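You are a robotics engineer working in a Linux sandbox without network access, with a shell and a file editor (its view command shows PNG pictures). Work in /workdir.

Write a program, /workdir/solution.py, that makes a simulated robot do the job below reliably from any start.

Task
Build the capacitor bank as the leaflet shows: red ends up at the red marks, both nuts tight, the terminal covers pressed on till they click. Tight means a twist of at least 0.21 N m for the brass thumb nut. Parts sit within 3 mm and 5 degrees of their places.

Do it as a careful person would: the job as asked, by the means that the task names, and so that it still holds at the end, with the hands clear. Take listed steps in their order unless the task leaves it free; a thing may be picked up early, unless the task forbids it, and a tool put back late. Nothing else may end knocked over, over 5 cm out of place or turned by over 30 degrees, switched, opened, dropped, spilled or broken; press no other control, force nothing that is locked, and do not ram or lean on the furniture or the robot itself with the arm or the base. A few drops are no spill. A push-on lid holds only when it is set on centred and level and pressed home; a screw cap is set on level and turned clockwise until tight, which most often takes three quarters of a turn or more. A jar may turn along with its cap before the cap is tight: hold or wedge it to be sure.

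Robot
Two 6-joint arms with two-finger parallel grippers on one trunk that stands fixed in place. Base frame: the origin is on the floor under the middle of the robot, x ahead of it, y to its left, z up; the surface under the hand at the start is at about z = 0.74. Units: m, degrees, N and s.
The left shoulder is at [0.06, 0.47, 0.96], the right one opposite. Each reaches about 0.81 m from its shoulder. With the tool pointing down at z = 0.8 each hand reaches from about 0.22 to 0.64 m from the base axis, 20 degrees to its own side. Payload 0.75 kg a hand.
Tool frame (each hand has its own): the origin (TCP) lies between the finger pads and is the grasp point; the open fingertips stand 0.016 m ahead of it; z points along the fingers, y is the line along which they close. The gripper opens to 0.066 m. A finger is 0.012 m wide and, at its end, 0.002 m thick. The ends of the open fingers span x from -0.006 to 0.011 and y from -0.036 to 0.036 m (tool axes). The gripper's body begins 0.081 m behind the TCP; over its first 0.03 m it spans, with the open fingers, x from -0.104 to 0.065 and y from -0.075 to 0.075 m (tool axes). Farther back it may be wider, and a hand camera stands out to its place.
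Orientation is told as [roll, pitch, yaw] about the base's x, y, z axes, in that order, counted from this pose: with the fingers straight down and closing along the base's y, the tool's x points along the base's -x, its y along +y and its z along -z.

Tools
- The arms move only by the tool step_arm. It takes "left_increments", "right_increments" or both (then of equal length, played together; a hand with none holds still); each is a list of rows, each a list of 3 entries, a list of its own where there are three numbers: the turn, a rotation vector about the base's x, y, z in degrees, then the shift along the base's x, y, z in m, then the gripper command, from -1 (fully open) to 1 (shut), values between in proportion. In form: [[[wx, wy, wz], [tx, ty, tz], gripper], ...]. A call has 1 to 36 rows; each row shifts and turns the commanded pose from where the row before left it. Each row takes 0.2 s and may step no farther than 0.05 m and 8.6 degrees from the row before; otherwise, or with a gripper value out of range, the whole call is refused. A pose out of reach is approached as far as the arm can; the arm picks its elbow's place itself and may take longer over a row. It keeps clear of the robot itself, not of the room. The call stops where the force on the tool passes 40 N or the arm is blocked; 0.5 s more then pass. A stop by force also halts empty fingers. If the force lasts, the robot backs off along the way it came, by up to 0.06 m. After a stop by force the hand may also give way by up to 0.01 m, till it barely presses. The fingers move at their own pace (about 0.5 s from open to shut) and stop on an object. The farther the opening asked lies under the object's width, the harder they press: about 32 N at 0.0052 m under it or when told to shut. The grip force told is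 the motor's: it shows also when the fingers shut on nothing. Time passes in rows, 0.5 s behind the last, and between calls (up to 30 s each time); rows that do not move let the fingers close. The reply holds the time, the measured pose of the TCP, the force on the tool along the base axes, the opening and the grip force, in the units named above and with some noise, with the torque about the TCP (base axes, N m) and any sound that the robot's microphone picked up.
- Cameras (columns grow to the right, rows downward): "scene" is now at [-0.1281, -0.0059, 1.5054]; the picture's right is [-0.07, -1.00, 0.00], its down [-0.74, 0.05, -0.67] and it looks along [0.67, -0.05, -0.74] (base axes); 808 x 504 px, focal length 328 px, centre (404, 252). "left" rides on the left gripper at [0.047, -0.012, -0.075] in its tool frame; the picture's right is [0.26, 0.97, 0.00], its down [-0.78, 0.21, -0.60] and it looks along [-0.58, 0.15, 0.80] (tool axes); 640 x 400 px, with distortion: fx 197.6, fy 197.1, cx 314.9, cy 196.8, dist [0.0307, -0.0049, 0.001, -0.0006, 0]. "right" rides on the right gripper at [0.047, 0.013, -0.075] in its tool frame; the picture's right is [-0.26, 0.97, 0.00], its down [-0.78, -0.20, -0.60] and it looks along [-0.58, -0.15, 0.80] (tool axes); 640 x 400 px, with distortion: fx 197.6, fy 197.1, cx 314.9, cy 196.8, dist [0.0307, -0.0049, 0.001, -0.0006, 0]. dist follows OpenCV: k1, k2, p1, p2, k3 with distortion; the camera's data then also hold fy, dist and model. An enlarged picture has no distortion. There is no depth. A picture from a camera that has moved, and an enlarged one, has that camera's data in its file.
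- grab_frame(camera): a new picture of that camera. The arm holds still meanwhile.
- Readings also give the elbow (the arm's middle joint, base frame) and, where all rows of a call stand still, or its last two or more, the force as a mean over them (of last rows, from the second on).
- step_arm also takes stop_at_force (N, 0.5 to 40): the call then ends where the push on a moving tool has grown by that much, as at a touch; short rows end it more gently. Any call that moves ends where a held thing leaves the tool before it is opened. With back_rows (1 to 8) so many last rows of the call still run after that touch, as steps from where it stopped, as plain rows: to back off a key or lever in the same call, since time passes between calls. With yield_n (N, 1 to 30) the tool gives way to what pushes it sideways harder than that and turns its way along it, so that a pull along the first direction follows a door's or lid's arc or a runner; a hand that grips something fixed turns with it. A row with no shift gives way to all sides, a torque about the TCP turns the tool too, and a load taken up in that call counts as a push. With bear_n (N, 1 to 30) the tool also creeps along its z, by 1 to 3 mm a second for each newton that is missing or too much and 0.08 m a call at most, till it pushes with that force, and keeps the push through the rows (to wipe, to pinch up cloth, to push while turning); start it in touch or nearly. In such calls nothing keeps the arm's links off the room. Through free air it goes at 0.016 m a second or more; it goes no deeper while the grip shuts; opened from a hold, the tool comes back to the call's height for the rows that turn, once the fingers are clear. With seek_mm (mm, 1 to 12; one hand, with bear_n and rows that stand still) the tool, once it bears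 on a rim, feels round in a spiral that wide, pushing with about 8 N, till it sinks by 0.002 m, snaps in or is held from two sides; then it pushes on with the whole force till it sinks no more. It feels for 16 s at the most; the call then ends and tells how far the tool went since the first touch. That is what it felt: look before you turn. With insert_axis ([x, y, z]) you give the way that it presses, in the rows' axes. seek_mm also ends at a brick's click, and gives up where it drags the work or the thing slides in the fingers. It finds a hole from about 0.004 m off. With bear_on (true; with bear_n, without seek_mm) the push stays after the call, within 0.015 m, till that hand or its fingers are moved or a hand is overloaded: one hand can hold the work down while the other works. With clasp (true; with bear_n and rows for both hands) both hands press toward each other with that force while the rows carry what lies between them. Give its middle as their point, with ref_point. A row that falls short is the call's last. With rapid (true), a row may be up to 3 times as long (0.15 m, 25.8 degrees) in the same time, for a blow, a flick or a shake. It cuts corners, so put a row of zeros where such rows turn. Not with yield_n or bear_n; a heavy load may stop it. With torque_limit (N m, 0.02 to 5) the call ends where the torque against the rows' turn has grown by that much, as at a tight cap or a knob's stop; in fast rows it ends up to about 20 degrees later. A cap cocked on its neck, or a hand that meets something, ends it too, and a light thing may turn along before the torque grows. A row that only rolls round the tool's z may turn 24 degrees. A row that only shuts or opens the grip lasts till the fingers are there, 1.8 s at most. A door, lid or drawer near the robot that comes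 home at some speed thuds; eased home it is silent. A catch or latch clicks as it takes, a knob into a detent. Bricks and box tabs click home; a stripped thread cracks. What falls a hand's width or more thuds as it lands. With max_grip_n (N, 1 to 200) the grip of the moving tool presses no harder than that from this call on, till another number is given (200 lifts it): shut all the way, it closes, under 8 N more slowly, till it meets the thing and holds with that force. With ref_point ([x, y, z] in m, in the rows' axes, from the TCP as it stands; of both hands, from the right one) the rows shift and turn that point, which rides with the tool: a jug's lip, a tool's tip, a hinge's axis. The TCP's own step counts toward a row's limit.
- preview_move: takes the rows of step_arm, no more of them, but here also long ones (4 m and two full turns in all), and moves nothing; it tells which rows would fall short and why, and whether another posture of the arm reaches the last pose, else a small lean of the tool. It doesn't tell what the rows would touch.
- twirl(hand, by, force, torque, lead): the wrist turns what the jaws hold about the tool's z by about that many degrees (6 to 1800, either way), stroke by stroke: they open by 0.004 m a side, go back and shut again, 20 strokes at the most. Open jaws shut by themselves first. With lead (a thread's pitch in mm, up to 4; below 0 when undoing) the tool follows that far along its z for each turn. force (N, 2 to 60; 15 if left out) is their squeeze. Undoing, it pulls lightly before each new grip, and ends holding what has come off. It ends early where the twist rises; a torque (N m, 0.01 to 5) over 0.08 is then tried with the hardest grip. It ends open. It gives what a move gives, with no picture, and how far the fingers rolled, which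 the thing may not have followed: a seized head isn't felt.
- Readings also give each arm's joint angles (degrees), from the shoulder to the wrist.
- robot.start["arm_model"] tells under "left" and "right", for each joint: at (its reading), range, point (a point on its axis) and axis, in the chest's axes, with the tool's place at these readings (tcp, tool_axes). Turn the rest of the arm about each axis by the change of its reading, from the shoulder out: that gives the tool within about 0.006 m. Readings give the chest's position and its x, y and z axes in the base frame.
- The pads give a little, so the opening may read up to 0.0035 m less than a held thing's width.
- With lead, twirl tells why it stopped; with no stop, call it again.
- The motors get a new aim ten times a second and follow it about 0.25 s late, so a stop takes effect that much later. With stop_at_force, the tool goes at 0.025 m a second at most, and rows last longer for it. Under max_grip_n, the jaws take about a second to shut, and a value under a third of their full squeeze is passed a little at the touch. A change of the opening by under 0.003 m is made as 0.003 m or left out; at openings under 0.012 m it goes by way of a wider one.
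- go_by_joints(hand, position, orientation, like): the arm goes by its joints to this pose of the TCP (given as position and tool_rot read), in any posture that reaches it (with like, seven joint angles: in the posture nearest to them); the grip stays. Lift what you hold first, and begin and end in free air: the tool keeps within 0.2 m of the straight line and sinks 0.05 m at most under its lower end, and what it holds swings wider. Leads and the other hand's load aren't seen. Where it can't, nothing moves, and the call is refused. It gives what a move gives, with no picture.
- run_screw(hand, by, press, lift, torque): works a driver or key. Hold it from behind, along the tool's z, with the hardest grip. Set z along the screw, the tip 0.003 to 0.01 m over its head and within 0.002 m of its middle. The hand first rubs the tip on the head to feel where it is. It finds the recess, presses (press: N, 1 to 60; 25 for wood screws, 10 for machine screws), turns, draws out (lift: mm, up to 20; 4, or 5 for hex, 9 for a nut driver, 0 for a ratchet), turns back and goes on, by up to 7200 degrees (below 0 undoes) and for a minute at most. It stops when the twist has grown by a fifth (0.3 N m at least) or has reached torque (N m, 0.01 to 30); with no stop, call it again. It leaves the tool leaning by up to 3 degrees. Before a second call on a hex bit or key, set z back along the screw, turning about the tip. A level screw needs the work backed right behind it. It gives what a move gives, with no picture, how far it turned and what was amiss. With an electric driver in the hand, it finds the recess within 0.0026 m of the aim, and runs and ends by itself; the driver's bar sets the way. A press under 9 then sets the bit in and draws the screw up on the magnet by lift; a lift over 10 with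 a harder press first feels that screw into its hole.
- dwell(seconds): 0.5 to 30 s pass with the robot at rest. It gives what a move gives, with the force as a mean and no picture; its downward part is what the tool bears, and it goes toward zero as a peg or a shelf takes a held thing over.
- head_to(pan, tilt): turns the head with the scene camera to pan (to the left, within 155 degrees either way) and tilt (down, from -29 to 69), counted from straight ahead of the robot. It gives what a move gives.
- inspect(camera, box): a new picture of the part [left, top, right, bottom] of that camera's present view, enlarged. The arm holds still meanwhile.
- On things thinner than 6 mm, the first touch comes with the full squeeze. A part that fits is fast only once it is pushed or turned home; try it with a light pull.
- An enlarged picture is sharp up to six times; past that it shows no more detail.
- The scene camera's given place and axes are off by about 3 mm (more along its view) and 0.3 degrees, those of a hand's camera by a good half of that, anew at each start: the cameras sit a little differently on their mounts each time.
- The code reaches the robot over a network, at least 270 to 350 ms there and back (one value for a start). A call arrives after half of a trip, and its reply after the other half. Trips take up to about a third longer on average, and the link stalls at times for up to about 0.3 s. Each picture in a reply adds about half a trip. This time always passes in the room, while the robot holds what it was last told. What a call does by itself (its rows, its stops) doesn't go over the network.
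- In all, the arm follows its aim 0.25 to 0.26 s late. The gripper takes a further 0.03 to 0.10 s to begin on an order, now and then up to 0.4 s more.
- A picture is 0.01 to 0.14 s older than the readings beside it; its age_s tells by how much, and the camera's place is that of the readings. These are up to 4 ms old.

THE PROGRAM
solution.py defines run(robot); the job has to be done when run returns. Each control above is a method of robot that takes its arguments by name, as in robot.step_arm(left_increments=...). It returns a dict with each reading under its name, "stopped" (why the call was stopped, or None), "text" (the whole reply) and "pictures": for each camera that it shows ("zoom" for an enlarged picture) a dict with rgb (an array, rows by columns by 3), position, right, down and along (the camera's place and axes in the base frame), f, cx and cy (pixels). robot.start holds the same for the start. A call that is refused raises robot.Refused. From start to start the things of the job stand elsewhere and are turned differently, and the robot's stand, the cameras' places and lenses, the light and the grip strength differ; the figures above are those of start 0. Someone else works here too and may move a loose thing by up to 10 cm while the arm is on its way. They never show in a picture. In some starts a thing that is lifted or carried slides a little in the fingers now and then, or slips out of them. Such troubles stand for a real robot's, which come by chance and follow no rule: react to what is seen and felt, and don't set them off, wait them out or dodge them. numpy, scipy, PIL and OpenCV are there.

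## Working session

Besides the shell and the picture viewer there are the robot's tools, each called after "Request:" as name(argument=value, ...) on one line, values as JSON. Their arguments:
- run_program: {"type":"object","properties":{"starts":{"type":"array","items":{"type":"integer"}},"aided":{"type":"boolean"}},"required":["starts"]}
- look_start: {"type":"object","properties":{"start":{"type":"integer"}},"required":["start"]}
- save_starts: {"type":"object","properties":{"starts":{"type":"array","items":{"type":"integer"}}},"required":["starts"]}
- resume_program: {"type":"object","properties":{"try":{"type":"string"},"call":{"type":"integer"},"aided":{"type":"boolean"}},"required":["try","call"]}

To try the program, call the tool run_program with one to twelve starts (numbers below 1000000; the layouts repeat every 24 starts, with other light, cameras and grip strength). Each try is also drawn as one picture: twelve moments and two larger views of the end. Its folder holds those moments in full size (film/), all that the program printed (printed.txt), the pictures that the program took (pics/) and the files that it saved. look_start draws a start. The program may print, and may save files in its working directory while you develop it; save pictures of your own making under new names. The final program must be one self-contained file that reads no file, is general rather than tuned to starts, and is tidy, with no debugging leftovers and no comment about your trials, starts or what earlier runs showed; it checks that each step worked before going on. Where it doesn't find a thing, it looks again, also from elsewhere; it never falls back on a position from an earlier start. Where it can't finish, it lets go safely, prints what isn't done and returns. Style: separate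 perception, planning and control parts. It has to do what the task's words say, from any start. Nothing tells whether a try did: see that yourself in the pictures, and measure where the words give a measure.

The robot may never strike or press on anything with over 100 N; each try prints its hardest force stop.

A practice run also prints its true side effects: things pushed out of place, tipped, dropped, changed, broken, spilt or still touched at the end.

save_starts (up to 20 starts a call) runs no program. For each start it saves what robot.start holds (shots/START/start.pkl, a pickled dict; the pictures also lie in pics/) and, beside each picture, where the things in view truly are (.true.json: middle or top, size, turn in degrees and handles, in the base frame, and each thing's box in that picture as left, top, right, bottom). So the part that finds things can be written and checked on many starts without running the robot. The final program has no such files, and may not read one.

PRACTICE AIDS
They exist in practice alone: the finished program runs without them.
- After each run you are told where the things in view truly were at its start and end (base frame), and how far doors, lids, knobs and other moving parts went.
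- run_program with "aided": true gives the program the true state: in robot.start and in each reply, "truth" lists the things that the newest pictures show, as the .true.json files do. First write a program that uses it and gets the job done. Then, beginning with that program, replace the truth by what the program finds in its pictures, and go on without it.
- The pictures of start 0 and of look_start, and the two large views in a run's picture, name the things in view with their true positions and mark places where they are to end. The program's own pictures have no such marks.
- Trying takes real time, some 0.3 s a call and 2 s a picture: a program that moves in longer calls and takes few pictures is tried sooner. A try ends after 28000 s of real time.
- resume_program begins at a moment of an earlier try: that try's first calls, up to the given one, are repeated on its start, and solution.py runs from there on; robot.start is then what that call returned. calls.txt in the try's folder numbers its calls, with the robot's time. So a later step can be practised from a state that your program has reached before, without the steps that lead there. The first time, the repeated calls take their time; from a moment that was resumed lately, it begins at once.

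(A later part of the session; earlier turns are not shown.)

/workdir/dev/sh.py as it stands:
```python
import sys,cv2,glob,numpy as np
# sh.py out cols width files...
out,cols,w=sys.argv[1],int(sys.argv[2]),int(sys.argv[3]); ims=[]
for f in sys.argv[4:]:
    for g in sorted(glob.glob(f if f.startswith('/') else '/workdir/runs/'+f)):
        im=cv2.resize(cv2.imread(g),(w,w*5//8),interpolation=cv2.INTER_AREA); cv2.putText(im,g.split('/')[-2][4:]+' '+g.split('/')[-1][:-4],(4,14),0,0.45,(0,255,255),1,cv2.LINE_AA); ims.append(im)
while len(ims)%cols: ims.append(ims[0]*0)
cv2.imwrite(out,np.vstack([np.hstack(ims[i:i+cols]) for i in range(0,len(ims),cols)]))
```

```bash
cd /workdir/dev; cat src/70_job.py; cat src/80_main.py
```

```text
# ======================================================================================
# Control: the bench as the robot knows it
# ======================================================================================

def seat_slack(part):
    """The play of a part in its seat."""
    yaw, tilt = {"link": (1.0, 0.5), "spacer": (0.2, 0.1), "bar": (0.2, 0.1)}.get(part.kind, (0, 0.5))
    return lying_slack(0.7, yaw, 0.25, tilt)


class Bench:
    """The robot and what it has seen of the table."""

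    def __init__(self, robot):
        self.rig = Rig(robot)
        self.holder, self.loose, self.seated = None, [], []
        self.vacated = []   # parts as they lay before they were picked up
        self.missed = None   # the last part that a hand's camera didn't show where it was thought to be
        self.walls = [Body(DECK, np.eye(4))]
        self.play = 0.0   # by how many millimetres the holder may have slid since it was last seen

    @property
    def bodies(self):
        return [self.holder] + self.seated + self.loose if self.holder else []

    def over_holder(self, part):
        return self.holder.shape.distance(carry(inverse(self.holder.T), part.p) * (1, 1, 0)) < 0.01

    def room(self, arm=None, without=None):
        """What stands in an arm's way; with no arm named, what will once the other one is parked."""
        partner = self.rig.partner(arm).bodies() if arm else []
        return Room([body for body in self.bodies if body is not without] + partner, self.walls)

    def travel(self, arm, goal, opening=None):
        """Takes an arm to a pose through free air. Where its own friction stops it, it sets out again."""
        widest = max(arm.opening, opening or 0)
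        for pace in (0.03 if arm.load else 0.04, 0.012, 0.012, 0.012):
            route = plan_route(arm.calibration, self.room(arm), lambda q: arm.bodies(q, widest)[:-1], arm.q,
                               arm.calibration.joints(goal))
            if route is None:
                raise Trouble(f"there is no free way for the {arm.side} arm")
            if opening is not None:
                arm.grip = grip_command(opening)
            arrived = arm.follow(route, pace)
            note("travel", arm.side, len(route), tw(twist_between(goal, arm.T)), "q", arm.q / DEG)  #DEV
            if arrived:
                break
        else:
            raise Trouble(f"the {arm.side} arm was stopped on its way")
        if arm.adrift:
            arm.anchor()

    def park(self, arm):
        goal = tool_pose((0.24, 0.55 * arm.aside - 0.05, 1.08), -Z, Y)
        if size(twist_between(goal, arm.T)[:3]) > 0.03:
            self.travel(arm, goal)

    def survey(self):
        """Finds all the parts, and with them the scene camera's true pose."""
        self.rig.scene_error = np.eye(4)
        for pan, tilt in ((0, 52), (-6, 48), (6, 56)):
            self.rig.call("head_to", pan=pan, tilt=tilt)
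            view = self.rig.panorama(BENCH)
            given, finder = view.T, Finder(view)
            self.holder = next(iter(finder.find("holder", 1, [])), None)
            if self.holder:
                break
        else:
            raise Trouble("the holder isn't in sight")
        self.loose = []
        self.holder.T[2, 3] = rest_poses("holder")[0][2, 3]
        level = lying_slack(8, 2, 0.05, 0.01)
        self.holder.T = turned(self.holder.T, swing(self.holder.axis, Z), self.holder.p)
        refine([view], [self.holder], {view: slack(4, 0.35), self.holder: level})
        self.walls[1:] = [Body(LEAFLET, pose(self.holder.p))]
        for kind in list(COUNTS)[1:]:
            self.loose += finder.find(kind, COUNTS[kind], self.bodies + self.walls)
        free = {body: lying_slack(5, 3, 0.4, 0.2) for body in self.loose}
        heights = {body: min((T[2, 3] - body.p[2] for T in rest_poses(body.kind)), key=abs) for body in self.loose}
        priors = {body: shifted(body.T, Z * height) for body, height in heights.items()}
        refine([view], self.bodies, {view: slack(4, 0.35), self.holder: level, **free}, self.walls,
               priors={view: given, **priors})
        self.rig.scene_error = view.T @ inverse(given)
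        overlay(Trace(view, self.bodies), "survey")  #DEV

    def others(self, *but):
        return [b for b in self.bodies + [a.load for a in self.rig.arms.values() if a.load] if b not in but]

    def track_holder(self, view, reaches):
        """Finds the holder anew in a view of the scene camera, within so many millimetres. Tells whether it did."""
        for reach in reaches:
            probe = Body(self.holder.shape, self.holder.T)
            sliding = lying_slack(reach, reach / 4, 0, 0)
            trace, _ = locate(view, [probe], probe, sliding, self.others(self.holder))
            note("  tracked", reach, np.round(trace.support(), 2), tw(twist_between(self.holder.T, probe.T)), probe.p * 1e3)  #DEV
            overlay(trace, "track")  #DEV
            if trace.support()[0] > 0.6:
                self.move_holder(probe.T)
                self.play = 0.25
                return True
        return False

    def watch_holder(self):
        """Looks where the holder is, if a touch may have shifted it."""
        if self.play > 0.5:
            self.track_holder(self.rig.close_up("scene", self.holder), (self.play + 1, 12))

    def survey_again(self):
        """Finds the holder anew, and all loose parts that have been moved or lost."""
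        view = self.rig.panorama(WIDER)
        finder = Finder(view)
        if not self.track_holder(view, (4, 15)):
            for holder in finder.find("holder", 1, []):
                self.move_holder(shifted(holder.T, Z * (self.holder.p[2] - holder.p[2])))
            self.unsettle(4)
        for part in list(self.loose):
            locate(view, [part], part, lying_slack(2, 2, 0.2, 0.2), self.bodies)
            note("  still", part.kind, round(finder.mark(part, self.bodies), 2), part.p)  #DEV
            if finder.mark(part, self.bodies) < least_mark(part.kind):
                self.loose.remove(part)
        self.find_missing(view)

    def look_around(self):
        """Searches from above, with the hands' cameras, for the parts that the scene camera doesn't show."""
        self.loose = [part for part in self.loose if part is not self.missed]
        for arm, ys in zip((self.rig.right, self.rig.left), np.split(np.linspace(*WIDER[:, 1], 5)[:-1], 2)):
            if arm.load or not any(map(self.missing, COUNTS)):
                continue
            self.travel(arm, tool_pose((0.44, 0.2 * arm.aside - 0.1, 0.98), -Z - 0.2 * X, Y), WIDEST)
            self.take_bearings(arm)
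            for corner in itertools.product(np.linspace(*WIDER[:, 0], 3)[:-1], ys):
                area = corner + np.array([(0, 0), np.ptp(WIDER, axis=0) / (2, 4)])
                self.find_missing(self.rig.zoom(arm.side, corners_over(area, 0.05)), area)
            self.park(arm)

    def find_missing(self, view, area=WIDER):
        view.plain = 0.0
        finder = Finder(view)
        for fallen, kind in itertools.product((False, True), COUNTS):
            if self.missing(kind):
                self.loose += finder.find(kind, self.missing(kind), self.bodies + self.walls, area, fallen)
        overlay(Trace(view, self.bodies), "survey")  #DEV

    def missing(self, kind):
        held = [arm.load for arm in self.rig.arms.values() if arm.load]
        return COUNTS[kind] - sum(body.kind == kind for body in self.bodies + held)

    def unsettle(self, play=1.5):
        """Notes that a touch may have shifted the holder."""
        self.play = max(self.play, play)

    def move_holder(self, T):
        """Notes a new pose of the holder and so of all that it holds."""
        motion = T @ inverse(self.holder.T)
        self.holder.T = T
        for part in self.seated:
            part.T, part.seat = motion @ part.T, motion @ part.seat
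        return motion

    def take_bearings(self, arm):
        """Learns from a look at the holder where the hand and the holder truly are. Tells whether that worked."""
        self.watch_holder()
        view, landmarks = self.rig.view(arm.side), [self.holder] + self.seated
        sliding = lying_slack(self.play + 0.05, self.play / 3 + 0.02, 0, 0)
        lever = np.eye(6)
        lever[:3, 3:] = np.cross(np.eye(3), view.T[:3, 3] - self.holder.p).T
        doubt = covariance(arm.calibration.slack(arm.q)) + covariance(lever @ sliding)
        before, basis, poses = view.T, np.linalg.cholesky(doubt), [part.T for part in self.seated]
        case("bearings", view, landmarks, basis, self.others(*landmarks))  #DEV
        free = {view: 3 * basis, **{part: seat_slack(part) for part in self.seated}}
        seats = {part: part.seat for part in self.seated}
        trace, spread = locate(view, landmarks, view, basis, self.others(*landmarks), free, seats)
        _, in_sight = trace.support()
        note("bearings", arm.side, f"{_:.2f} {in_sight:.0f}", tw(twist_between(before, view.T)), "sd", tw(np.sqrt(np.diag(spread))))  #DEV
        overlay(trace, "bearings")  #DEV
        if not credible(trace) or in_sight < 25:
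            note("  NO BEARINGS")  #DEV
            for part, T in zip(self.seated, poses):
                part.T = T
            if in_sight > 60:
                self.unsettle(4)
                self.watch_holder()
            return False
        noise = 2 * spread + covariance(slack(0.1, 0.03))
        slid = -covariance(sliding) @ lever.T @ np.linalg.solve(doubt + noise, twist_between(before, view.T))
        motion, self.play = self.move_holder(nudged(self.holder.T, slid)), 0.0
        arm.calibration.learn(arm.q, motion @ view.camera, noise)
        arm.stands_at(arm.chain.pose(arm.q))
        return True

    def calibrate(self, arm):
        """Looks at the holder from several sides, with the hand rolled, to learn the arm's errors."""
        for x, y, roll, lean in [(-60, 200, 0, 25), (-20, 190, -80, 20), (-100, 130, 60, 25), (-20, 150, 130, 25),
                                 (-130, 220, -140, 5), (-40, 240, 20, 0)]:
            p = self.holder.p + np.array([x, y + 30 if arm is self.rig.left else 70 - y, 190]) * MM
            out = unit((p - arm.chain.shoulder) * (1, 1, 0))
            forward = turn(np.cross(out, Z) * lean * DEG) @ -Z
            goal = tool_pose(p, forward, turn(Z * arm.aside * -roll * DEG) @ np.cross(Z, out))
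            if arm.chain.ease(arm.calibration.joints(goal)) > 0:
                self.travel(arm, goal)
                self.take_bearings(arm)
        note("errors", arm.calibration.errors / arm.calibration.SPREAD, np.sqrt(np.diag(arm.calibration.doubt)) / arm.calibration.SPREAD)  #DEV
# ======================================================================================
# Control: the job, step by step
# ======================================================================================

class Builder(Fitter):
    """Works through the leaflet, and picks up the thread again after a trouble."""

    def __init__(self, robot):
        super().__init__(robot)
        self.places = leaflet()

    def steps(self):
        """The job's steps, each with its name."""
        steps = [("finding the parts", self.prepare)]
        steps += [(place.name, functools.partial(self.fill, place)) for place in self.places]
        nuts = [place for place in self.places if place.kind == "nut"]
        steps.insert(-2, ("tightening the nuts", functools.partial(self.fasten, *nuts)))
        return steps + [("clearing the hands", self.clear_away)]

    def clear_away(self):
        for arm in (self.rig.right, self.rig.left):
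            self.park(arm)

    def prepare(self):
        self.clear_away()
        self.survey()
        for arm in (self.rig.left, self.rig.right):
            self.park(self.rig.partner(arm))
            self.calibrate(arm)
            self.feel_floor(arm)

    def fill(self, place):
        if place.part is None and self.missing(place.kind):
            self.look_in(place)
        if place.part is None:
            empty = [other for other in self.places if other.kind == place.kind and other.part is None]
            ys = [(self.holder.T @ other.T)[1, 3] for other in empty]
            arm = self.fetch_cell(place) if place.kind == "cell" else self.fetch(place, sum(y > ys[0] for y in ys))
            self.put(arm, place, self.press_held if place.kind.endswith("cover") else None)
        if place.kind == "cell":
            self.clear_away()
            self.check_standing(place)
        if place.kind.endswith("cover"):
            self.click_on(place)

    def back_off(self, arm):
        """Lets go of all but its load, and lifts a hand clear of the work."""
        if arm.load and abs(arm.opening - width_of(arm.load.kind)) > 5 * MM:
            arm.load = None
        if not arm.load:
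            arm.set_grip(grip_command(arm.opening + 0.008))
        rise = 0.03
        if arm.load and self.over_holder(arm.load):
            rise = min(self.holder.p[2] + POST_TOP * MM + 0.012 - guides(arm.load)[:, 2].min(), 0.08)
        goal = shifted(arm.T, Z * rise) if arm.load else backed(arm.T, rise, Z)
        if rise > 0 and Room(self.rig.partner(arm).bodies(), []).clearance(hand_bodies(goal, arm.opening), 0) > 0.01:
            arm.glide(goal, free=False)
        arm.recall_command()

    def recover(self, afresh):
        """Draws both hands back and looks over the table. Afresh, it lays down its load and looks from above too."""
        for arm in self.rig.arms.values():
            self.back_off(arm)
        for arm in self.rig.arms.values():
            if afresh and arm.load and arm.load.kind != "cell":
                self.lay_down(arm)
        self.clear_away()
        if self.holder:
            self.survey_again()
            if afresh:
                self.look_around()

    def persist(self, step):
        """Does a step, if need be several times."""
        for attempt in range(6):
            try:
                if attempt:
                    self.recover(attempt in (2, 4))
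                return step()
            except (Trouble, self.rig.robot.Refused) as trouble:
                note("TROUBLE", trouble)  #DEV
                checkpoint(self, "trouble")  #DEV
                last = trouble
        raise Trouble(str(last))

    def give_up(self):
        """Lays down what the hands hold and takes them away, as far as that can be done."""
        for action, arm in itertools.product((self.back_off, self.lay_down, self.park), self.rig.arms.values()):
            if arm.load or action != self.lay_down:
                try:
                    action(arm)
                except (Trouble, self.rig.robot.Refused) as trouble:
                    print(f"While stopping: {trouble}.")

    def build(self):
        steps = self.steps()
        for number, (name, step) in enumerate(steps):
            if number < getattr(self, "first", 0): continue  #DEV
            self.number = number; checkpoint(self, name)  #DEV
            try:
                self.persist(step)
            except Trouble as trouble:
                self.give_up()
                print(f"Stopped, as {trouble}. Not done: {', '.join(name for name, _ in steps[number:])}.")
                return
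        twists = " and ".join(f"{max(place.twists):.2f}" for place in self.places if place.kind == "nut")
        print(f"The capacitor bank is built. Both covers clicked, and the wrist felt {twists} N m at the nuts.")


def run(robot):
    Builder(robot).build()
```

View /workdir/runs/046_start76/o0251_standing.jpg

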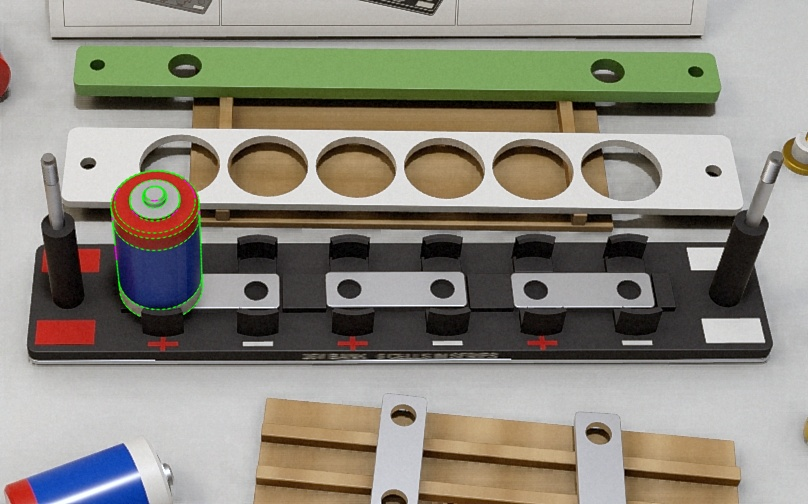

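```bash
cd /workdir; head -30 runs/046_start76/calls.txt | cut -c1-200; echo ...; sed -n 205,260p runs/046_start76/calls.txt | cut -c1-160; echo; tail -30 runs/045_start76/notes.txt | cut -c1-200; cat dev/exp45.py
```

```text
1 4.0 s step_arm
2 5.1 s go_by_joints
3 9.4 s step_arm
4 10.4 s go_by_joints
5 11.9 s head_to
6 12.2 s grab_frame
7 12.8 s inspect
8 13.3 s inspect
9 13.8 s inspect
10 14.3 s inspect
11 15.1 s inspect
12 15.6 s inspect
13 49.7 s step_arm
14 50.3 s grab_frame
15 54.6 s step_arm
16 54.9 s grab_frame
17 61.1 s step_arm
18 61.5 s grab_frame
19 65.6 s step_arm
20 65.9 s grab_frame
21 74.7 s step_arm
22 76.6 s step_arm
23 77.0 s grab_frame
24 83.1 s step_arm
25 83.5 s grab_frame
26 89.3 s step_arm
27 89.7 s grab_frame
28 91.5 s step_arm
29 93.0 s step_arm
30 94.0 s step_arm
...
205 401.9 s step_arm
206 403.0 s step_arm
207 403.4 s inspect
208 404.1 s grab_frame
209 404.7 s inspect
210 406.6 s step_arm
211 408.2 s step_arm
212 410.6 s step_arm
213 411.0 s inspect
214 411.6 s grab_frame
215 412.3 s inspect
216 420.1 s step_arm
217 421.5 s dwell
218 422.6 s go_by_joints
219 423.6 s go_by_joints
220 424.0 s inspect
221 430.3 s step_arm
222 430.7 s grab_frame
223 431.3 s inspect
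224 433.4 s step_arm
225 433.8 s inspect
226 435.4 s step_arm
227 436.7 s step_arm
228 437.8 s step_arm
229 439.4 s step_arm
230 441.9 s step_arm
231 442.2 s inspect
232 450.2 s step_arm
233 450.6 s grab_frame
234 451.4 s inspect
235 452.0 s inspect
236 456.6 s step_arm
237 458.3 s step_arm
238 460.6 s step_arm
239 462.5 s step_arm
240 463.5 s go_by_joints
241 470.5 s step_arm
242 471.6 s go_by_joints
243 472.0 s grab_frame
244 472.6 s inspect
245 473.1 s inspect
246 473.7 s inspect
247 474.2 s inspect
248 474.8 s inspect
249 475.3 s inspect
250 489.3 s step_arm
251 495.4 s step_arm
252 495.8 s inspect
253 498.4 s step_arm
254 498.7 s inspect
255 501.5 s step_arm
256 501.8 s inspect
257 503.6 s step_arm
258 505.2 s step_arm
259 506.5 s step_arm
260 508.1 s step_arm

[255]   down 0.007 [ 1.   0.7  0.1  0.2  0.1 -0. ]
[256]   down 0.002 [-0.7  0.4 -2.1  0.1  0.9  0. ]
[257]   down 0 [ 0.3  0.  -0.3  0.   0.6  0.1]
[258] grasp cell 44.8 [ 3.8 -0.5  0. ] [ 0.9  0.4 -0.2  0.   0.5  0.1]
[260] sight left cell 0.93 367 [-0.3 -0.1  0.   0.2 -0.2 -0. ] sd [0.  0.  0.  0.  0.  0.6]
[261] travel left 2 [-1.1 -2.1 -3.7  0.3  0.2 -0.3] q [-52.36  47.14  56.08  -0.72  64.65  12.18]
[262] bearings left 0.82 311 [ 0.   0.1  0.3  0.3 -0.1 -0. ] sd [0.5 0.5 0.3 0.2 0.3 0.1]
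[263] sight left cell 0.90 369 [-0.1 -0.   0.  -0.   0.1 -0. ] sd [0.  0.  0.  0.  0.  0.6]
[265] bearings left 0.80 315 [-0.3 -0.3 -0.1  0.2 -0.1  0.1] sd [0.5 0.4 0.2 0.2 0.3 0.1]
[266] sight left cell 0.83 369 [ 0.  0.  0. -0. -0. -0.] sd [0.  0.  0.  0.  0.  0.6]
[267] aim [0. 0. 0.]
[268]   line 0.01 [ 1.4 -0.2  0.3] [ 1.3  0.3 -0. ]
[269]   line 0.01 [ 0.2 -0.8  0.7] [1.1 0.6 0. ]
[270]   line 0.01 [ 0.2 -0.8  0.8] [1.1 0.6 0. ]
[271]   line 0.01 [ 0.2 -0.7  0.9] [1.1 0.6 0. ]
[272]   sink 3.0 [0. 0.] [ 0.9 -2.7 10.   0.8  0.5  0. ]
[273]   sink 3.0 [0. 0.] [ 1.1 -1.4  7.2  1.1  0.6 -0.5]
[274]   sink 3.0 [0. 0.] [ 0.7 -2.4  4.7  0.9  0.8 -0.2]
[275]   sink 3.0 [0. 0.] [ 0.8 -1.7  3.7  1.   0.9 -0.1]
[276]   sink 3.0 [0. 0.] [ 0.6 -0.   0.4 -0.   0.   0. ]
[277]   sink 3.0 [0. 0.] [ 0.7 -1.1  0.2 -0.5 -0.1  0. ]
[278]   tracked 1.7 [  0.94 424.24] [-0. -0.  0. -0.  0. -0.] [426.04 -80.19 754.02]
[279] bearings left 0.86 304 [-0.  -0.  -0.1  0.1 -0.2  0. ] sd [0.4 0.3 0.2 0.2 0.3 0.1]
[280] sight left cell 0.78 357 [-0.1  0.1 -0.   0.5  0.4 -0. ] sd [0.  0.  0.  0.  0.  0.6]
[280] held at [ 0.5 -1.5 -0.1 -0.1  0.3  0. ] landing [ 0.58 -0.56  0.  ]
[284]   tracked 1.7 [  0.95 427.27] [ 0.1 -0.   0.   0.   0.  -0. ] [426.1  -80.27 754.02]
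[285] bearings left 0.80 548 [-0.6 -0.1  0.3 -0.  -0.1 -0.1] sd [0.5 0.4 0.2 0.1 0.2 0.1]
[286] sight left cell 0.76 395 [ 0.1  0.1 -0.1  0.1  0.1  0.7] sd [0.  0.  0.1 0.  0.  1.4]
[286] seated at [ 0.5  -1.35 -0.08] 0.2
[286] ===== END t=496 real=501
def job(robot):
    B=Builder(robot); S=B.steps()
    for B.number,(name,step) in enumerate(S[:6]):
        checkpoint(B,name); step()
        if name=='cell 1':
            checkpoint(B,'before park'); robot.grab_frame(camera='scene')
    note('===== END',f't={ROBOT.t:.0f} real={time.time()-ROBOT.t0:.0f}')
```

```bash
cd /workdir/dev; python3 sh.py /tmp/a.jpg 2 800 ../runs/046_start76/o0253_bearings.jpg ../runs/046_start76/o0264_bearings.jpg ../runs/046_start76/o0265_track.jpg ../runs/046_start76/o0266_sight.jpg; sed -n 195,245p ../runs/044_start76/calls.txt | cut -c1-160; ls ../runs/044_start76/pics | sed -n 1,400p | tr '\n' ' ' | cut -c1-3000
```

```text
195 389.5 s inspect
196 391.2 s step_arm
197 391.5 s grab_frame
198 392.1 s inspect
199 394.1 s step_arm
200 395.4 s step_arm
201 397.4 s step_arm
202 398.7 s step_arm
203 399.8 s step_arm
204 400.9 s step_arm
205 401.9 s step_arm
206 403.0 s step_arm
207 403.4 s inspect
208 404.1 s grab_frame
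209 404.7 s inspect
210 406.6 s step_arm
211 408.2 s step_arm
212 410.6 s step_arm
213 411.0 s inspect
214 411.6 s grab_frame
215 412.3 s inspect
216 420.1 s step_arm
217 423.9 s step_arm
218 424.2 s grab_frame
219 424.9 s inspect
220 427.2 s step_arm
221 427.6 s inspect
222 429.2 s step_arm
223 430.4 s step_arm
224 431.5 s step_arm
225 433.2 s step_arm
226 435.6 s step_arm
227 436.0 s inspect
228 444.6 s step_arm
229 445.0 s grab_frame
230 445.7 s inspect
231 446.4 s inspect
232 448.7 s step_arm
233 449.1 s grab_frame
234 449.8 s inspect
235 450.6 s inspect
236 452.6 s step_arm
237 454.3 s step_arm
238 455.4 s step_arm
239 457.1 s step_arm
240 458.7 s step_arm
241 460.1 s step_arm
242 462.4 s step_arm
243 463.8 s step_arm
244 464.2 s inspect
245 464.9 s grab_frame
000_left.json 000_left.png 000_right.json 000_right.png 000_scene.json 000_scene.png 008_scene.json 008_scene.png 009_zoom.json 009_zoom.png 010_zoom.json 010_zoom.png 011_zoom.json 011_zoom.png 012_zoom.json 012_zoom.png 013_zoom.json 013_zoom.png 014_zoom.json 014_zoom.png 017_left.json 017_left.png 019_left.json 019_left.png 023_left.json 023_left.png 025_left.json 025_left.png 029_left.json 029_left.png 032_left.json 032_left.png 035_left.json 035_left.png 044_zoom.json 044_zoom.png 045_left.json 045_left.png 053_right.json 053_right.png 055_right.json 055_right.png 058_right.json 058_right.png 060_right.json 060_right.png 064_right.json 064_right.png 067_right.json 067_right.png 069_right.json 069_right.png 077_zoom.json 077_zoom.png 078_right.json 078_right.png 082_right.json 082_right.png 083_zoom.json 083_zoom.png 085_zoom.json 085_zoom.png 094_zoom.json 094_zoom.png 096_right.json 096_right.png 097_zoom.json 097_zoom.png 100_right.json 100_right.png 101_zoom.json 101_zoom.png 107_zoom.json 107_zoom.png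 108_right.json 108_right.png 109_zoom.json 109_zoom.png 114_zoom.json 114_zoom.png 115_right.json 115_right.png 116_zoom.json 116_zoom.png 119_right.json 119_right.png 120_zoom.json 120_zoom.png 122_zoom.json 122_zoom.png 132_zoom.json 132_zoom.png 134_right.json 134_right.png 135_zoom.json 135_zoom.png 137_right.json 137_right.png 138_zoom.json 138_zoom.png 146_zoom.json 146_zoom.png 147_right.json 147_right.png 148_zoom.json 148_zoom.png 152_zoom.json 152_zoom.png 154_right.json 154_right.png 155_zoom.json 155_zoom.png 157_right.json 157_right.png 158_zoom.json 158_zoom.png 160_zoom.json 160_zoom.png 167_zoom.json 167_zoom.png 169_right.json 169_right.png 170_zoom.json 170_zoom.png 173_right.json 173_right.png 174_zoom.json 174_zoom.png 183_zoom.json 183_zoom.png 184_right.json 184_right.png 185_zoom.json 185_zoom.png 190_zoom.json 190_zoom.png 191_right.json 191_right.png 192_zoom.json 192_zoom.png 195_left.json 195_left.png 196_zoom.json 196_zoom.png 199_zoom.json 199_zoom.png 205_zoom.json 205_zoom.png 209_zoom.json 209_zoom.png 211_zoom.json 211_zoom.png 213_zoom.json 213_zoom.png 221_zoom.json 221_zoom.png 224_right.json 224_right.png 225_zoom.json 225_zoom.png 227_right.json 227_right.png 228_zoom.json 228_zoom.png 238_zoom.json 238_zoom.png 239_right.json 239_right.png 240_zoom.json 240_zoom.png 244_zoom.json 244_zoom.png 245_right.json 245_right.png 246_zoom.json 246_zoom.png 250_left.json 250_left.png 251_zoom.json 251_zoom.png 253_zoom.json 253_zoom.png 259_zoom.json 259_zoom.png 262_left.json 262_left.png 263_zoom.json 263_zoom.png 264_zoom.json 264_zoom.png 266_left.json 266_left.png 267_zoom.json 267_zoom.png 268_zoom.json 268_zoom.png 277_zoom.json 277_zoom.png 278_left.json 278_left.png 279_zoom.json 279_zoom.png 280_zoom.json 280_zoom.png 281_zoom.json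 281_zoom.png 284_left.json 284_left.png 285_zoom.json 285_zoom.png 286_zoom.json 286_zoom.png 295_zoom.json 295_zoom.png 296_left.json 296_left.png 297_zoom.json 297_zoom.p
```

View /tmp/a.jpg

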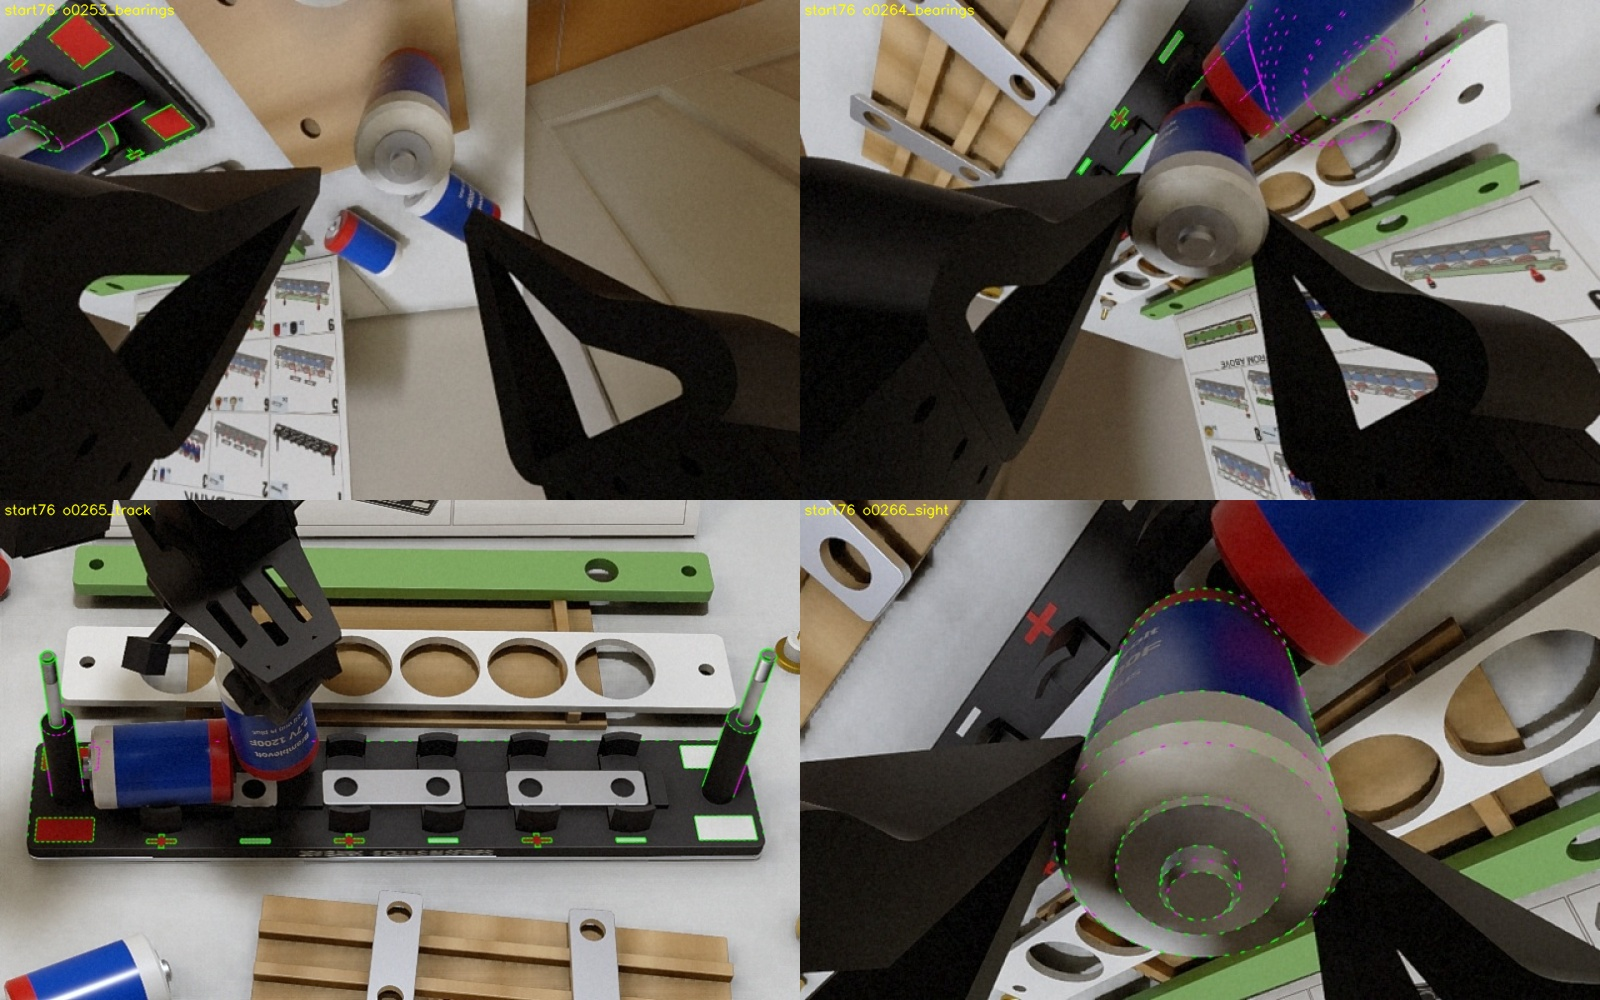

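```bash
cd /workdir/dev; cat src/45_room.py; cat src/60_control.py; cat lib.py; ls
```

```text
# ======================================================================================
# Planning: keeping clear of things
# ======================================================================================

def hand_bodies(T, opening):
    return [Body(HAND, T)] + [Body(FINGERS[side], T @ pose(Y * side * opening / 2)) for side in FINGERS]


def arm_bodies(calibration, q, opening):
    """The hand, its fingers, the forearm and the upper arm."""
    _, elbow, wrist, _ = calibration.chain.unfold(q + calibration.errors[:6])
    ends = carry(calibration.stand, [wrist, elbow, calibration.chain.shoulder])
    limbs = [Body(LIMB, pose(a, swing(Z, b - a))) for a, b in zip(ends, ends[1:])]
    return hand_bodies(calibration.pose(q), opening) + limbs


class Room:
    """The things that a moving arm has to keep clear of."""

    FAR = 0.05

    def __init__(self, bodies, walls):
        self.cloud = np.vstack([np.zeros((0, 3))] + [carry(body.T, body.shape.probes) for body in bodies])
        self.walls = walls

    def clearance(self, movers, floor=TABLE):
        least = self.FAR
        for mover in movers:
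            low, high = mover.shape.bounds
            local = carry(inverse(mover.T), self.cloud)
            local = local[((local > low - least) & (local < high + least)).all(1)]
            probes = carry(mover.T, mover.shape.probes)
            least = min(least, probes[:, 2].min() - floor, mover.shape.distance(local).min(initial=least),
                        *(wall.shape.distance(carry(inverse(wall.T), probes)).min() for wall in self.walls))
        return least


def plan_route(calibration, room, movers, start, goal):
    """Postures from start to goal that keep the bodies movers(q) clear. The lowest way that does, or None.

    A soft arm dips as it swings, so close to things it rather sets out and arrives straight up and down.
    """
    ends = [calibration.pose(q) for q in (start, goal)]
    tight = [room.clearance(movers(q), TABLE + 0.015) for q in (start, goal)]
    if tight[1] < 0:
        return None

    def raised(T, bend, lift):
        back = (calibration.chain.shoulder - T[:3, 3]) * (1, 1, 0)
        for pull in (0, 0.1, 0.2, 0.35, 0.6, 1.0):
            q = calibration.joints(shifted(T, lift * Z + unit(back) * min(lift * pull, max(size(back) - 0.25, 0))))
            if calibration.chain.ease(q) > -6 * DEG and q[4] < calibration.chain.HIGH[4] and q[2] > min(bend, 55 * DEG):
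                return q

    def margin(way):
        least = 1.0
        for a, b in zip(way, way[1:]):
            for share in np.linspace(0, 1, int(np.abs(b - a).max() / 0.05) + 2)[1:]:
                q = a + share * (b - a)
                gone = [size(twist_between(calibration.pose(q), T) * np.repeat([1, 0.1], 3)) for T in ends]
                needed = min(0.022, *(gap - 0.004 + 0.25 * distance for gap, distance in zip(tight, gone)))
                least = min(least, room.clearance(movers(q), TABLE + 0.015) - needed)
                if least < best[0]:
                    return least
        return least

    def cost(lifts):
        return sum(lift or float(gap < 0.035) for lift, gap in zip(lifts, tight))

    best = -0.012, None
    for lifts in sorted(itertools.product((0, 0.03, 0.06, 0.1, 0.15, 0.21), repeat=2), key=cost):
        way = [start] + [raised(T, q[2], lift) for T, q, lift in zip(ends, (start, goal), lifts) if lift] + [goal]
        spare = -1 if any(q is None for q in way) else margin(way)
        if spare > best[0]:
            best = spare, way[1:]
        if spare >= 0:
            break
    return best[1]
# ======================================================================================
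# Control: moving the arms and taking pictures
# ======================================================================================

class Trouble(Exception):
    """A step didn't work out."""


def camera_pose(picture):
    axes = np.array([picture["right"], picture["down"], picture["along"]]).T
    return pose(picture["position"], Rotation.from_matrix(axes).as_matrix())


def read_pose(reply, side):
    tilt = Rotation.from_euler("xyz", reply[side + "_tool_rot"], degrees=True).as_matrix()
    return pose(reply[side + "_position"], tilt @ FINGERS_DOWN)


def grip_command(opening):
    return float(np.clip((0.0325 - opening) / 0.0335, -1, 1))


GIVE = np.array([0.23, 0.33, 0.15, 1.0, 1.0, 0]) * DEG   # how far each joint gives way to 1 N m
JOLT = np.array([0.06, 0.1, 0.12, 0.05, 0.06, 0.1]) * DEG   # by how much each joint misses a small step


class Arm:
    """One arm. Its soft joints sag and stick, so each command leads its joint by an amount learnt on the way."""

    def __init__(self, rig, side):
        start = rig.robot.start
        self.rig, self.side, self.aside = rig, side, 1 if side == "left" else -1
        self.chain = Chain(np.array(start["chest position"]) + (0.06, 0.47 * self.aside, 0))
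        read = read_pose(start, side)
        self.calibration = Calibration(self.chain, inverse(read) @ camera_pose(start["pictures"][side]))
        self.q, self.grip = self.chain.joints(read), -1.0
        self.load, self.hold = None, None   # the body in the hand and its pose in the tool's frame
        self.trim = np.zeros((2, 6))        # what the leads lack, going backward and forward
        self.adrift = True                  # whether the command is only reckoned
        self.take(start)
        self.recall_command()

    @property
    def T(self):
        return self.calibration.pose(self.q)

    def take(self, reply):
        self.opening, self.force = reply[self.side + "_grip_width"], np.array(reply[self.side + "_force"])
        self.torque, self.angles = np.array(reply[self.side + "_ft_torque"]), reply[self.side + "_joint angles"]
        self.stands_at(read_pose(reply, self.side))

    def stands_at(self, read):
        self.calibration.travel(size(twist_between(self.chain.pose(self.q), read) * np.repeat([1, 0.2], 3)))
        self.q = self.chain.joints(read)
        if self.load:
            self.load.T = self.T @ self.hold

    def bodies(self, q=None, opening=None):
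        """The arm's own bodies and what it holds, at a posture."""
        q = self.q if q is None else q
        load = [Body(self.load.shape, self.calibration.pose(q) @ self.hold)] if self.load else []
        return load + arm_bodies(self.calibration, q, self.opening if opening is None else opening)

    def lead(self, q, heading):
        """The command less the joint angle, for joints that go forward (1), backward (-1) or rest (0)."""
        _, elbow, wrist, _ = self.chain.unfold(q)
        reach, forearm = (size((wrist - joint)[:2]) for joint in (self.chain.shoulder, elbow))
        sag = np.array([0, -3.1 * reach, -1.5 * forearm, 0, 0, 0]) * DEG
        play = np.array([0.12, 2.3 * reach, 1.4 * forearm, 0.12, 0.2, 0.2]) * DEG
        return sag + play * heading + self.trim.mean(0) + np.diff(self.trim, axis=0)[0] * heading / 2

    def recall_command(self):
        """Reckons the present command from the friction that shows in the force reading. For a hand in free air."""
        _, elbow, wrist, axes = self.chain.unfold(self.q)
        pivots = self.chain.shoulder, self.chain.shoulder, elbow
        torques = [axis @ np.cross(wrist - pivot, self.force) for axis, pivot in zip(axes, pivots)]
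        friction = np.r_[(0, 0.2 * DEG, 0) - GIVE[:3] * torques, 0, 0, 0]
        self.command, self.adrift = self.chain.pose(self.q + self.lead(self.q, 0) + friction), True

    def anchor(self):
        """Makes the reckoned command the true one. For a hand in free air."""
        tilt = Rotation.from_matrix(self.command[:3, :3] @ FINGERS_DOWN).as_euler("xyz", degrees=True)
        try:
            self.rig.call("go_by_joints", hand=self.side, position=self.command[:3, 3].tolist(),
                          orientation=tilt.tolist(), like=list(self.angles))
            self.adrift = False
        except self.rig.robot.Refused:
            note("anchor refused")  #DEV
            self.recall_command()

    def row(self, T):
        """The row that takes the command to a pose, rounded as the robot rounds it."""
        step = twist_between(self.command, T)
        shift, spin = step[:3].round(4), (step[3:] / DEG).round(2)
        self.command = nudged(self.command, np.r_[shift, spin * DEG])
        return [spin.tolist(), shift.tolist(), self.grip]

    def between(self, start, goal, pace):
        """Joint commands from one to another, at most pace metres apart, and closer where the arm is stretched."""
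        shares, loads = np.linspace(0, 1, 13), []
        for q in start + shares[:, None] * (goal - start):
            twist, slow = self.chain.rates(q) @ (goal - start), np.interp(q[2] / DEG, (45, 65), (1, 6))
            loads.append(max(size(twist[:3]) / min(pace, 0.009 * slow), size(twist[3:]) / min(pace * 6, 0.13),
                             np.abs(goal - start).max() / 0.2, abs(goal - start)[2] / (1.5 * DEG * slow), 1e-6))
        spent = np.r_[0, np.cumsum(np.maximum(loads[1:], loads[:-1]))] / 12
        return [start + share * (goal - start)
                for share in np.interp(np.linspace(0, spent[-1], int(spent[-1]) + 2)[1:], spent, shares)]

    def send(self, poses):
        """Commands one pose after another. Tells why the arm stopped short, if it did."""
        for first in range(0, len(poses), 36):
            rows = [self.row(T) for T in poses[first:first + 36]]
            reply = self.rig.call("step_arm", **{self.side + "_increments": rows})
            stopped = reply["stopped"] or f"{self.side} hand out of reach" in reply["text"] and "out of reach"
            if stopped:
                self.command = self.chain.pose(self.q)
                self.adrift = self.rig.partner(self).adrift = True
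                return stopped

    def follow(self, postures, pace=0.03, free=True):
        """Moves through postures. In free air it learns from how far it falls short.

        Tells whether it came through: a stretched arm can be stopped by its own friction, which reads as a force.
        """
        path, last = [self.chain.joints(self.command)], self.q
        for q in postures:
            heading = np.clip((q - last) / (0.06 * DEG), -1, 1)
            taken_up = last + self.lead(last, heading)
            if np.abs(taken_up - path[-1]).max() > 0.6 * DEG and free:
                path += self.between(path[-1], taken_up, 0.04)
            path += self.between(path[-1], q + self.lead(q, heading), pace)
            last = q
        if np.abs(path[-1] - path[-2]).max() > 1.2 * DEG:
            path[-1:] = [path[-2] + share * (path[-1] - path[-2]) for share in (0.55, 0.85, 1, 1)]
        stopped = self.send([self.chain.pose(q) for q in path[1:]])
        if stopped and "reach" not in stopped and not ("force" in stopped and self.q[2] < 55 * DEG):
            raise Trouble(f"the {self.side} hand {'lost its load' if 'held' in stopped else 'met something'}")
        if free and np.abs(last - self.q).max() > 2.5 * DEG and not stopped:
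            self.recall_command()
        elif free and not stopped:
            shares = np.clip([-heading, heading], 0, 1)
            shares[:, 3:] = 1
            shares[:, 1:3] *= np.sin(min(last[2] - self.chain.BENT, np.pi / 2))
            short = np.clip(last - self.q, -0.6 * DEG, 0.6 * DEG)
            self.trim = np.clip(self.trim + 0.4 * shares * short, -1.5 * DEG, 1.5 * DEG)
        return not stopped

    def line(self, goal):
        """Postures along the straight way to a pose."""
        way = twist_between(self.T, goal)
        count = int(max(size(way[:3]) / 0.02, size(way[3:]) / 0.2)) + 1
        return [self.calibration.joints(nudged(self.T, way * k / count)) for k in range(1, count + 1)]

    def glide(self, goal, free=True):
        self.follow(self.line(goal), 0.01, free)

    def steer(self, goal, points=None, free=True):
        """A short, exact move that places some points. A joint rests where its jolt would do more harm than good."""
        whole, rates = self.calibration.joints(goal) - self.q, self.chain.rates(self.q)
        ways = (carry(self.T, [Z * TIP]) if points is None else points) - self.T[:3, 3]
        effect = np.vstack([(rates[:3] + np.cross(rates[3:].T, way).T) * [[1], [1], [0.35]] for way in ways]
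                           + [rates[3:] * 0.03])
        harm = (np.linalg.norm(effect, axis=0) * JOLT) ** 2
        steps = [np.linalg.lstsq(effect * moving, effect @ whole, rcond=None)[0] * moving
                 for moving in itertools.product((0, 1), repeat=6)]
        step = min(steps, key=lambda step: size(effect @ (step - whole)) ** 2 + harm @ (step != 0))
        self.follow([self.q + step], 0.008 if size(goal[:3, 3] - self.T[:3, 3]) > 0.008 else 0.003, free)

    def press(self, point, newtons):
        """Bears straight down at a point, from where the tool rests."""
        torques = -self.chain.rates(self.q).T @ np.r_[Z, np.cross(point - self.T[:3, 3], Z)] * newtons
        goal = self.q + self.lead(self.q, np.sign(torques)) + GIVE * torques
        path = self.between(self.chain.joints(self.command), goal, 0.002)
        self.send([self.chain.pose(q) for q in path + [goal]])

    def roll(self, to, pace=22 * DEG):
        """Turns only the last joint, to an angle."""
        sweep = to - self.chain.joints(self.command)[5]
        count = int(abs(sweep) / pace) + 1
        if self.send([self.command @ pose(R=about(2, sweep * min(k + 1, count) / count)) for k in range(count + 1)]):
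            raise Trouble(f"the {self.side} wrist was stopped")

    def relax(self):
        """Takes the strain off the joints."""
        self.follow([self.q], free=False)

    def set_grip(self, grip):
        self.grip = grip
        self.send([self.command] * 3)


class Rig:
    """The robot: its two arms and its cameras."""

    def __init__(self, robot):
        self.robot = robot
        self.arms = {side: Arm(self, side) for side in ("left", "right")}
        self.left, self.right = self.arms.values()
        self.wide = dict(robot.start["pictures"])   # the last whole picture of each camera
        self.white = {}
        self.scene_error = np.eye(4)
        self.heard = ""

    @property
    def laden(self):
        """The arm that holds something, if one does."""
        return next((arm for arm in self.arms.values() if arm.load), None)

    def partner(self, arm):
        return self.left if arm is self.right else self.right

    def call(self, name, **arguments):
        reply = getattr(self.robot, name)(**arguments)
        self.heard += reply.get("heard", "")
        if "left_position" in reply:
            for arm in self.arms.values():
                arm.take(reply)
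        return reply

    def as_view(self, camera, picture):
        arm, white = self.arms.get(camera), self.white.get(camera, (1, 1, 1))
        if arm is None:
            view = View(picture, self.scene_error @ camera_pose(picture), np.eye(4), white)
        else:
            view = View(picture, arm.T, arm.calibration.mount, white)
        for other in self.arms.values():
            own = arm_bodies(other.calibration, other.q, other.opening)
            view.screens += own[1:3] if other is arm else own
        return view

    def picture(self, camera, box=None):
        if box is None:
            picture = self.wide[camera] = self.call("grab_frame", camera=camera)["pictures"][camera]
        else:
            picture = self.call("inspect", camera=camera, box=[int(edge) for edge in box])["pictures"]["zoom"]
        if camera in self.arms:
            self.arms[camera].stands_at(camera_pose(picture) @ inverse(self.arms[camera].calibration.given_mount))
        return picture

    def view(self, camera):
        picture = self.picture(camera)
        if camera not in self.white:
            self.white[camera] = white_of(self.as_view(camera, picture))
        return self.as_view(camera, picture)

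    def extent(self, camera, points):
        """The corners of the box round some points in a camera's picture, and that picture's size."""
        frame = np.array(self.wide[camera]["rgb"].shape[1::-1])
        pixels = self.as_view(camera, self.wide[camera]).project(points)
        pixels = pixels[pixels[:, 0] > -1e4].clip(0, frame)
        return (pixels.min(0), pixels.max(0), frame) if len(pixels) else (0 * frame, frame, frame)

    def zoom(self, camera, points):
        """An enlarged view that holds some points."""
        low, high, frame = self.extent(camera, np.array(points))
        span = (frame * np.clip(((high - low) / frame).max(), 1 / 6, 0.95)).astype(int)
        corner = ((low + high - span) / 2).clip(0, frame - span).astype(int)
        return self.as_view(camera, self.picture(camera, [*corner, *(corner + span)]))

    def close_up(self, camera, body):
        points = carry(body.T, body.shape.probes[::5])
        return self.zoom(camera, np.vstack([points + 0.015 * way for way in (X, -X, Y, -Y)]))

    def panorama(self, area):
        """The scene camera's view of an area of the table, enlarged four times."""
        self.view("scene")
        low, high, frame = self.extent("scene", corners_over(area, 0.08))
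        span, tiles = frame // 4, {}
        for corner in itertools.product(*(range(int(a), int(b), c) for a, b, c in zip(low, high, span))):
            corner = np.minimum(corner, frame - span)
            tiles[(*corner, *(corner + span))] = self.picture("scene", [*corner, *(corner + span)])
        view = self.as_view("scene", stitch(self.wide["scene"], tiles))
        view.plain = 0.0
        return view
# loads the current sources plus offline tools
import glob,pickle,json,sys,time
sys.path.insert(0,'/workdir/dev')
for _f in sorted(glob.glob('/workdir/dev/src/*.py')): exec(compile(open(_f).read(),_f,'exec'))
exec(open('/workdir/dev/tools.py').read())
def load(run):
    L=[]; f=open(f'/workdir/runs/{run}/log.pkl','rb')
    while True:
        try: n,k,r=pickle.load(f)
        except Exception: break
        L.append((n,k,r))
    return L
def pic(r,c=None):
    p=r['pictures']; p=dict(p[c] if c else next(iter(p.values())))
    if p['rgb'].ndim<3: p['rgb']=cv2.imdecode(p['rgb'],1)
    return p
def tw(t): return np.round(np.r_[t[:3]*1e3,t[3:]/DEG],1)

def _ids():
    d={('shape',k):v for k,v in SHAPES.items()}; d.update({('f',k):v for k,v in FINGERS.items()})
    d.update({('g',k):v for k,v in globals().items() if isinstance(v,(type,Shape)) and k[0].isupper()}); d['robot',0]=None
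    return d
def unpick(path):
    d=_ids()
    class U(pickle.Unpickler):
        def persistent_load(s,k): return d.get(tuple(k))
    return U(open(path if path.startswith('/') else '/workdir/runs/'+path,'rb')).load()
def load_case(path):
    c=unpick(path); c[0].rgb=cv2.imdecode(c[0].rgb,1).astype(np.float32)/200
    return c
def note(*a): pass
def overlay(*a): pass
def case(*a): pass
B0.pkl
B1.pkl
a.png
a.txt
an1.py
an10.py
an11.py
an12.py
an13.py
an14.py
an15.py
an16.py
an17.py
an18.py
an19.py
an2.py
an20.py
an3.py
an4.py
an4b.py
an4c.py
an6.pkl
an6.py
an6b.py
an6c.py
an9.py
b.txt
build.sh
bundle.py
cal0.py
cal1.py
cal2.py
cfg.py
dry.py
ed.py
exp1.py
exp10.py
exp11.py
exp12.py
exp13.py
exp14.py
exp15.py
exp16.py
exp17.py
exp18.py
exp19.py
exp2.py
exp20.py
exp3.py
exp4.py
exp43.py
exp45.py
exp46.py
exp5.py
exp6.py
exp7.py
exp8.py
exp9.py
f_008_start6.jpg
f_008_start6.pkl
f_009_start1.jpg
f_009_start1.pkl
f_009_start10.jpg
f_009_start10.pkl
f_009_start11.jpg
f_009_start11.pkl
f_009_start13.jpg
f_009_start13.pkl
f_009_start2.jpg
f_009_start2.pkl
f_009_start7.jpg
f_009_start7.pkl
final_ctx12a.py
final_ctx12b.py
fing.py
fing2.py
fitlathe.py
full.py
g0.png
g1.png
g2.png
g3.png
g4.png
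hold.py
hook.py
kin.py
lay.py
leads.npy
leaf.py
lib.py
ln
ls5.py
mock.py
nt
nuts.py
ov0.py
parts0.py
parts1.py
plot.py
sh.py
sheet.py
sheet0.png
sheet10.png
simple.py
src
src_ctx10
src_ctx11
src_ctx6
src_ctx7
src_ctx8
src_ctx9
st.py
stats.py
t1.py
t2.py
t_find.py
t_plan.py
tools.py
tri.py
truth.txt
vis0.py
```

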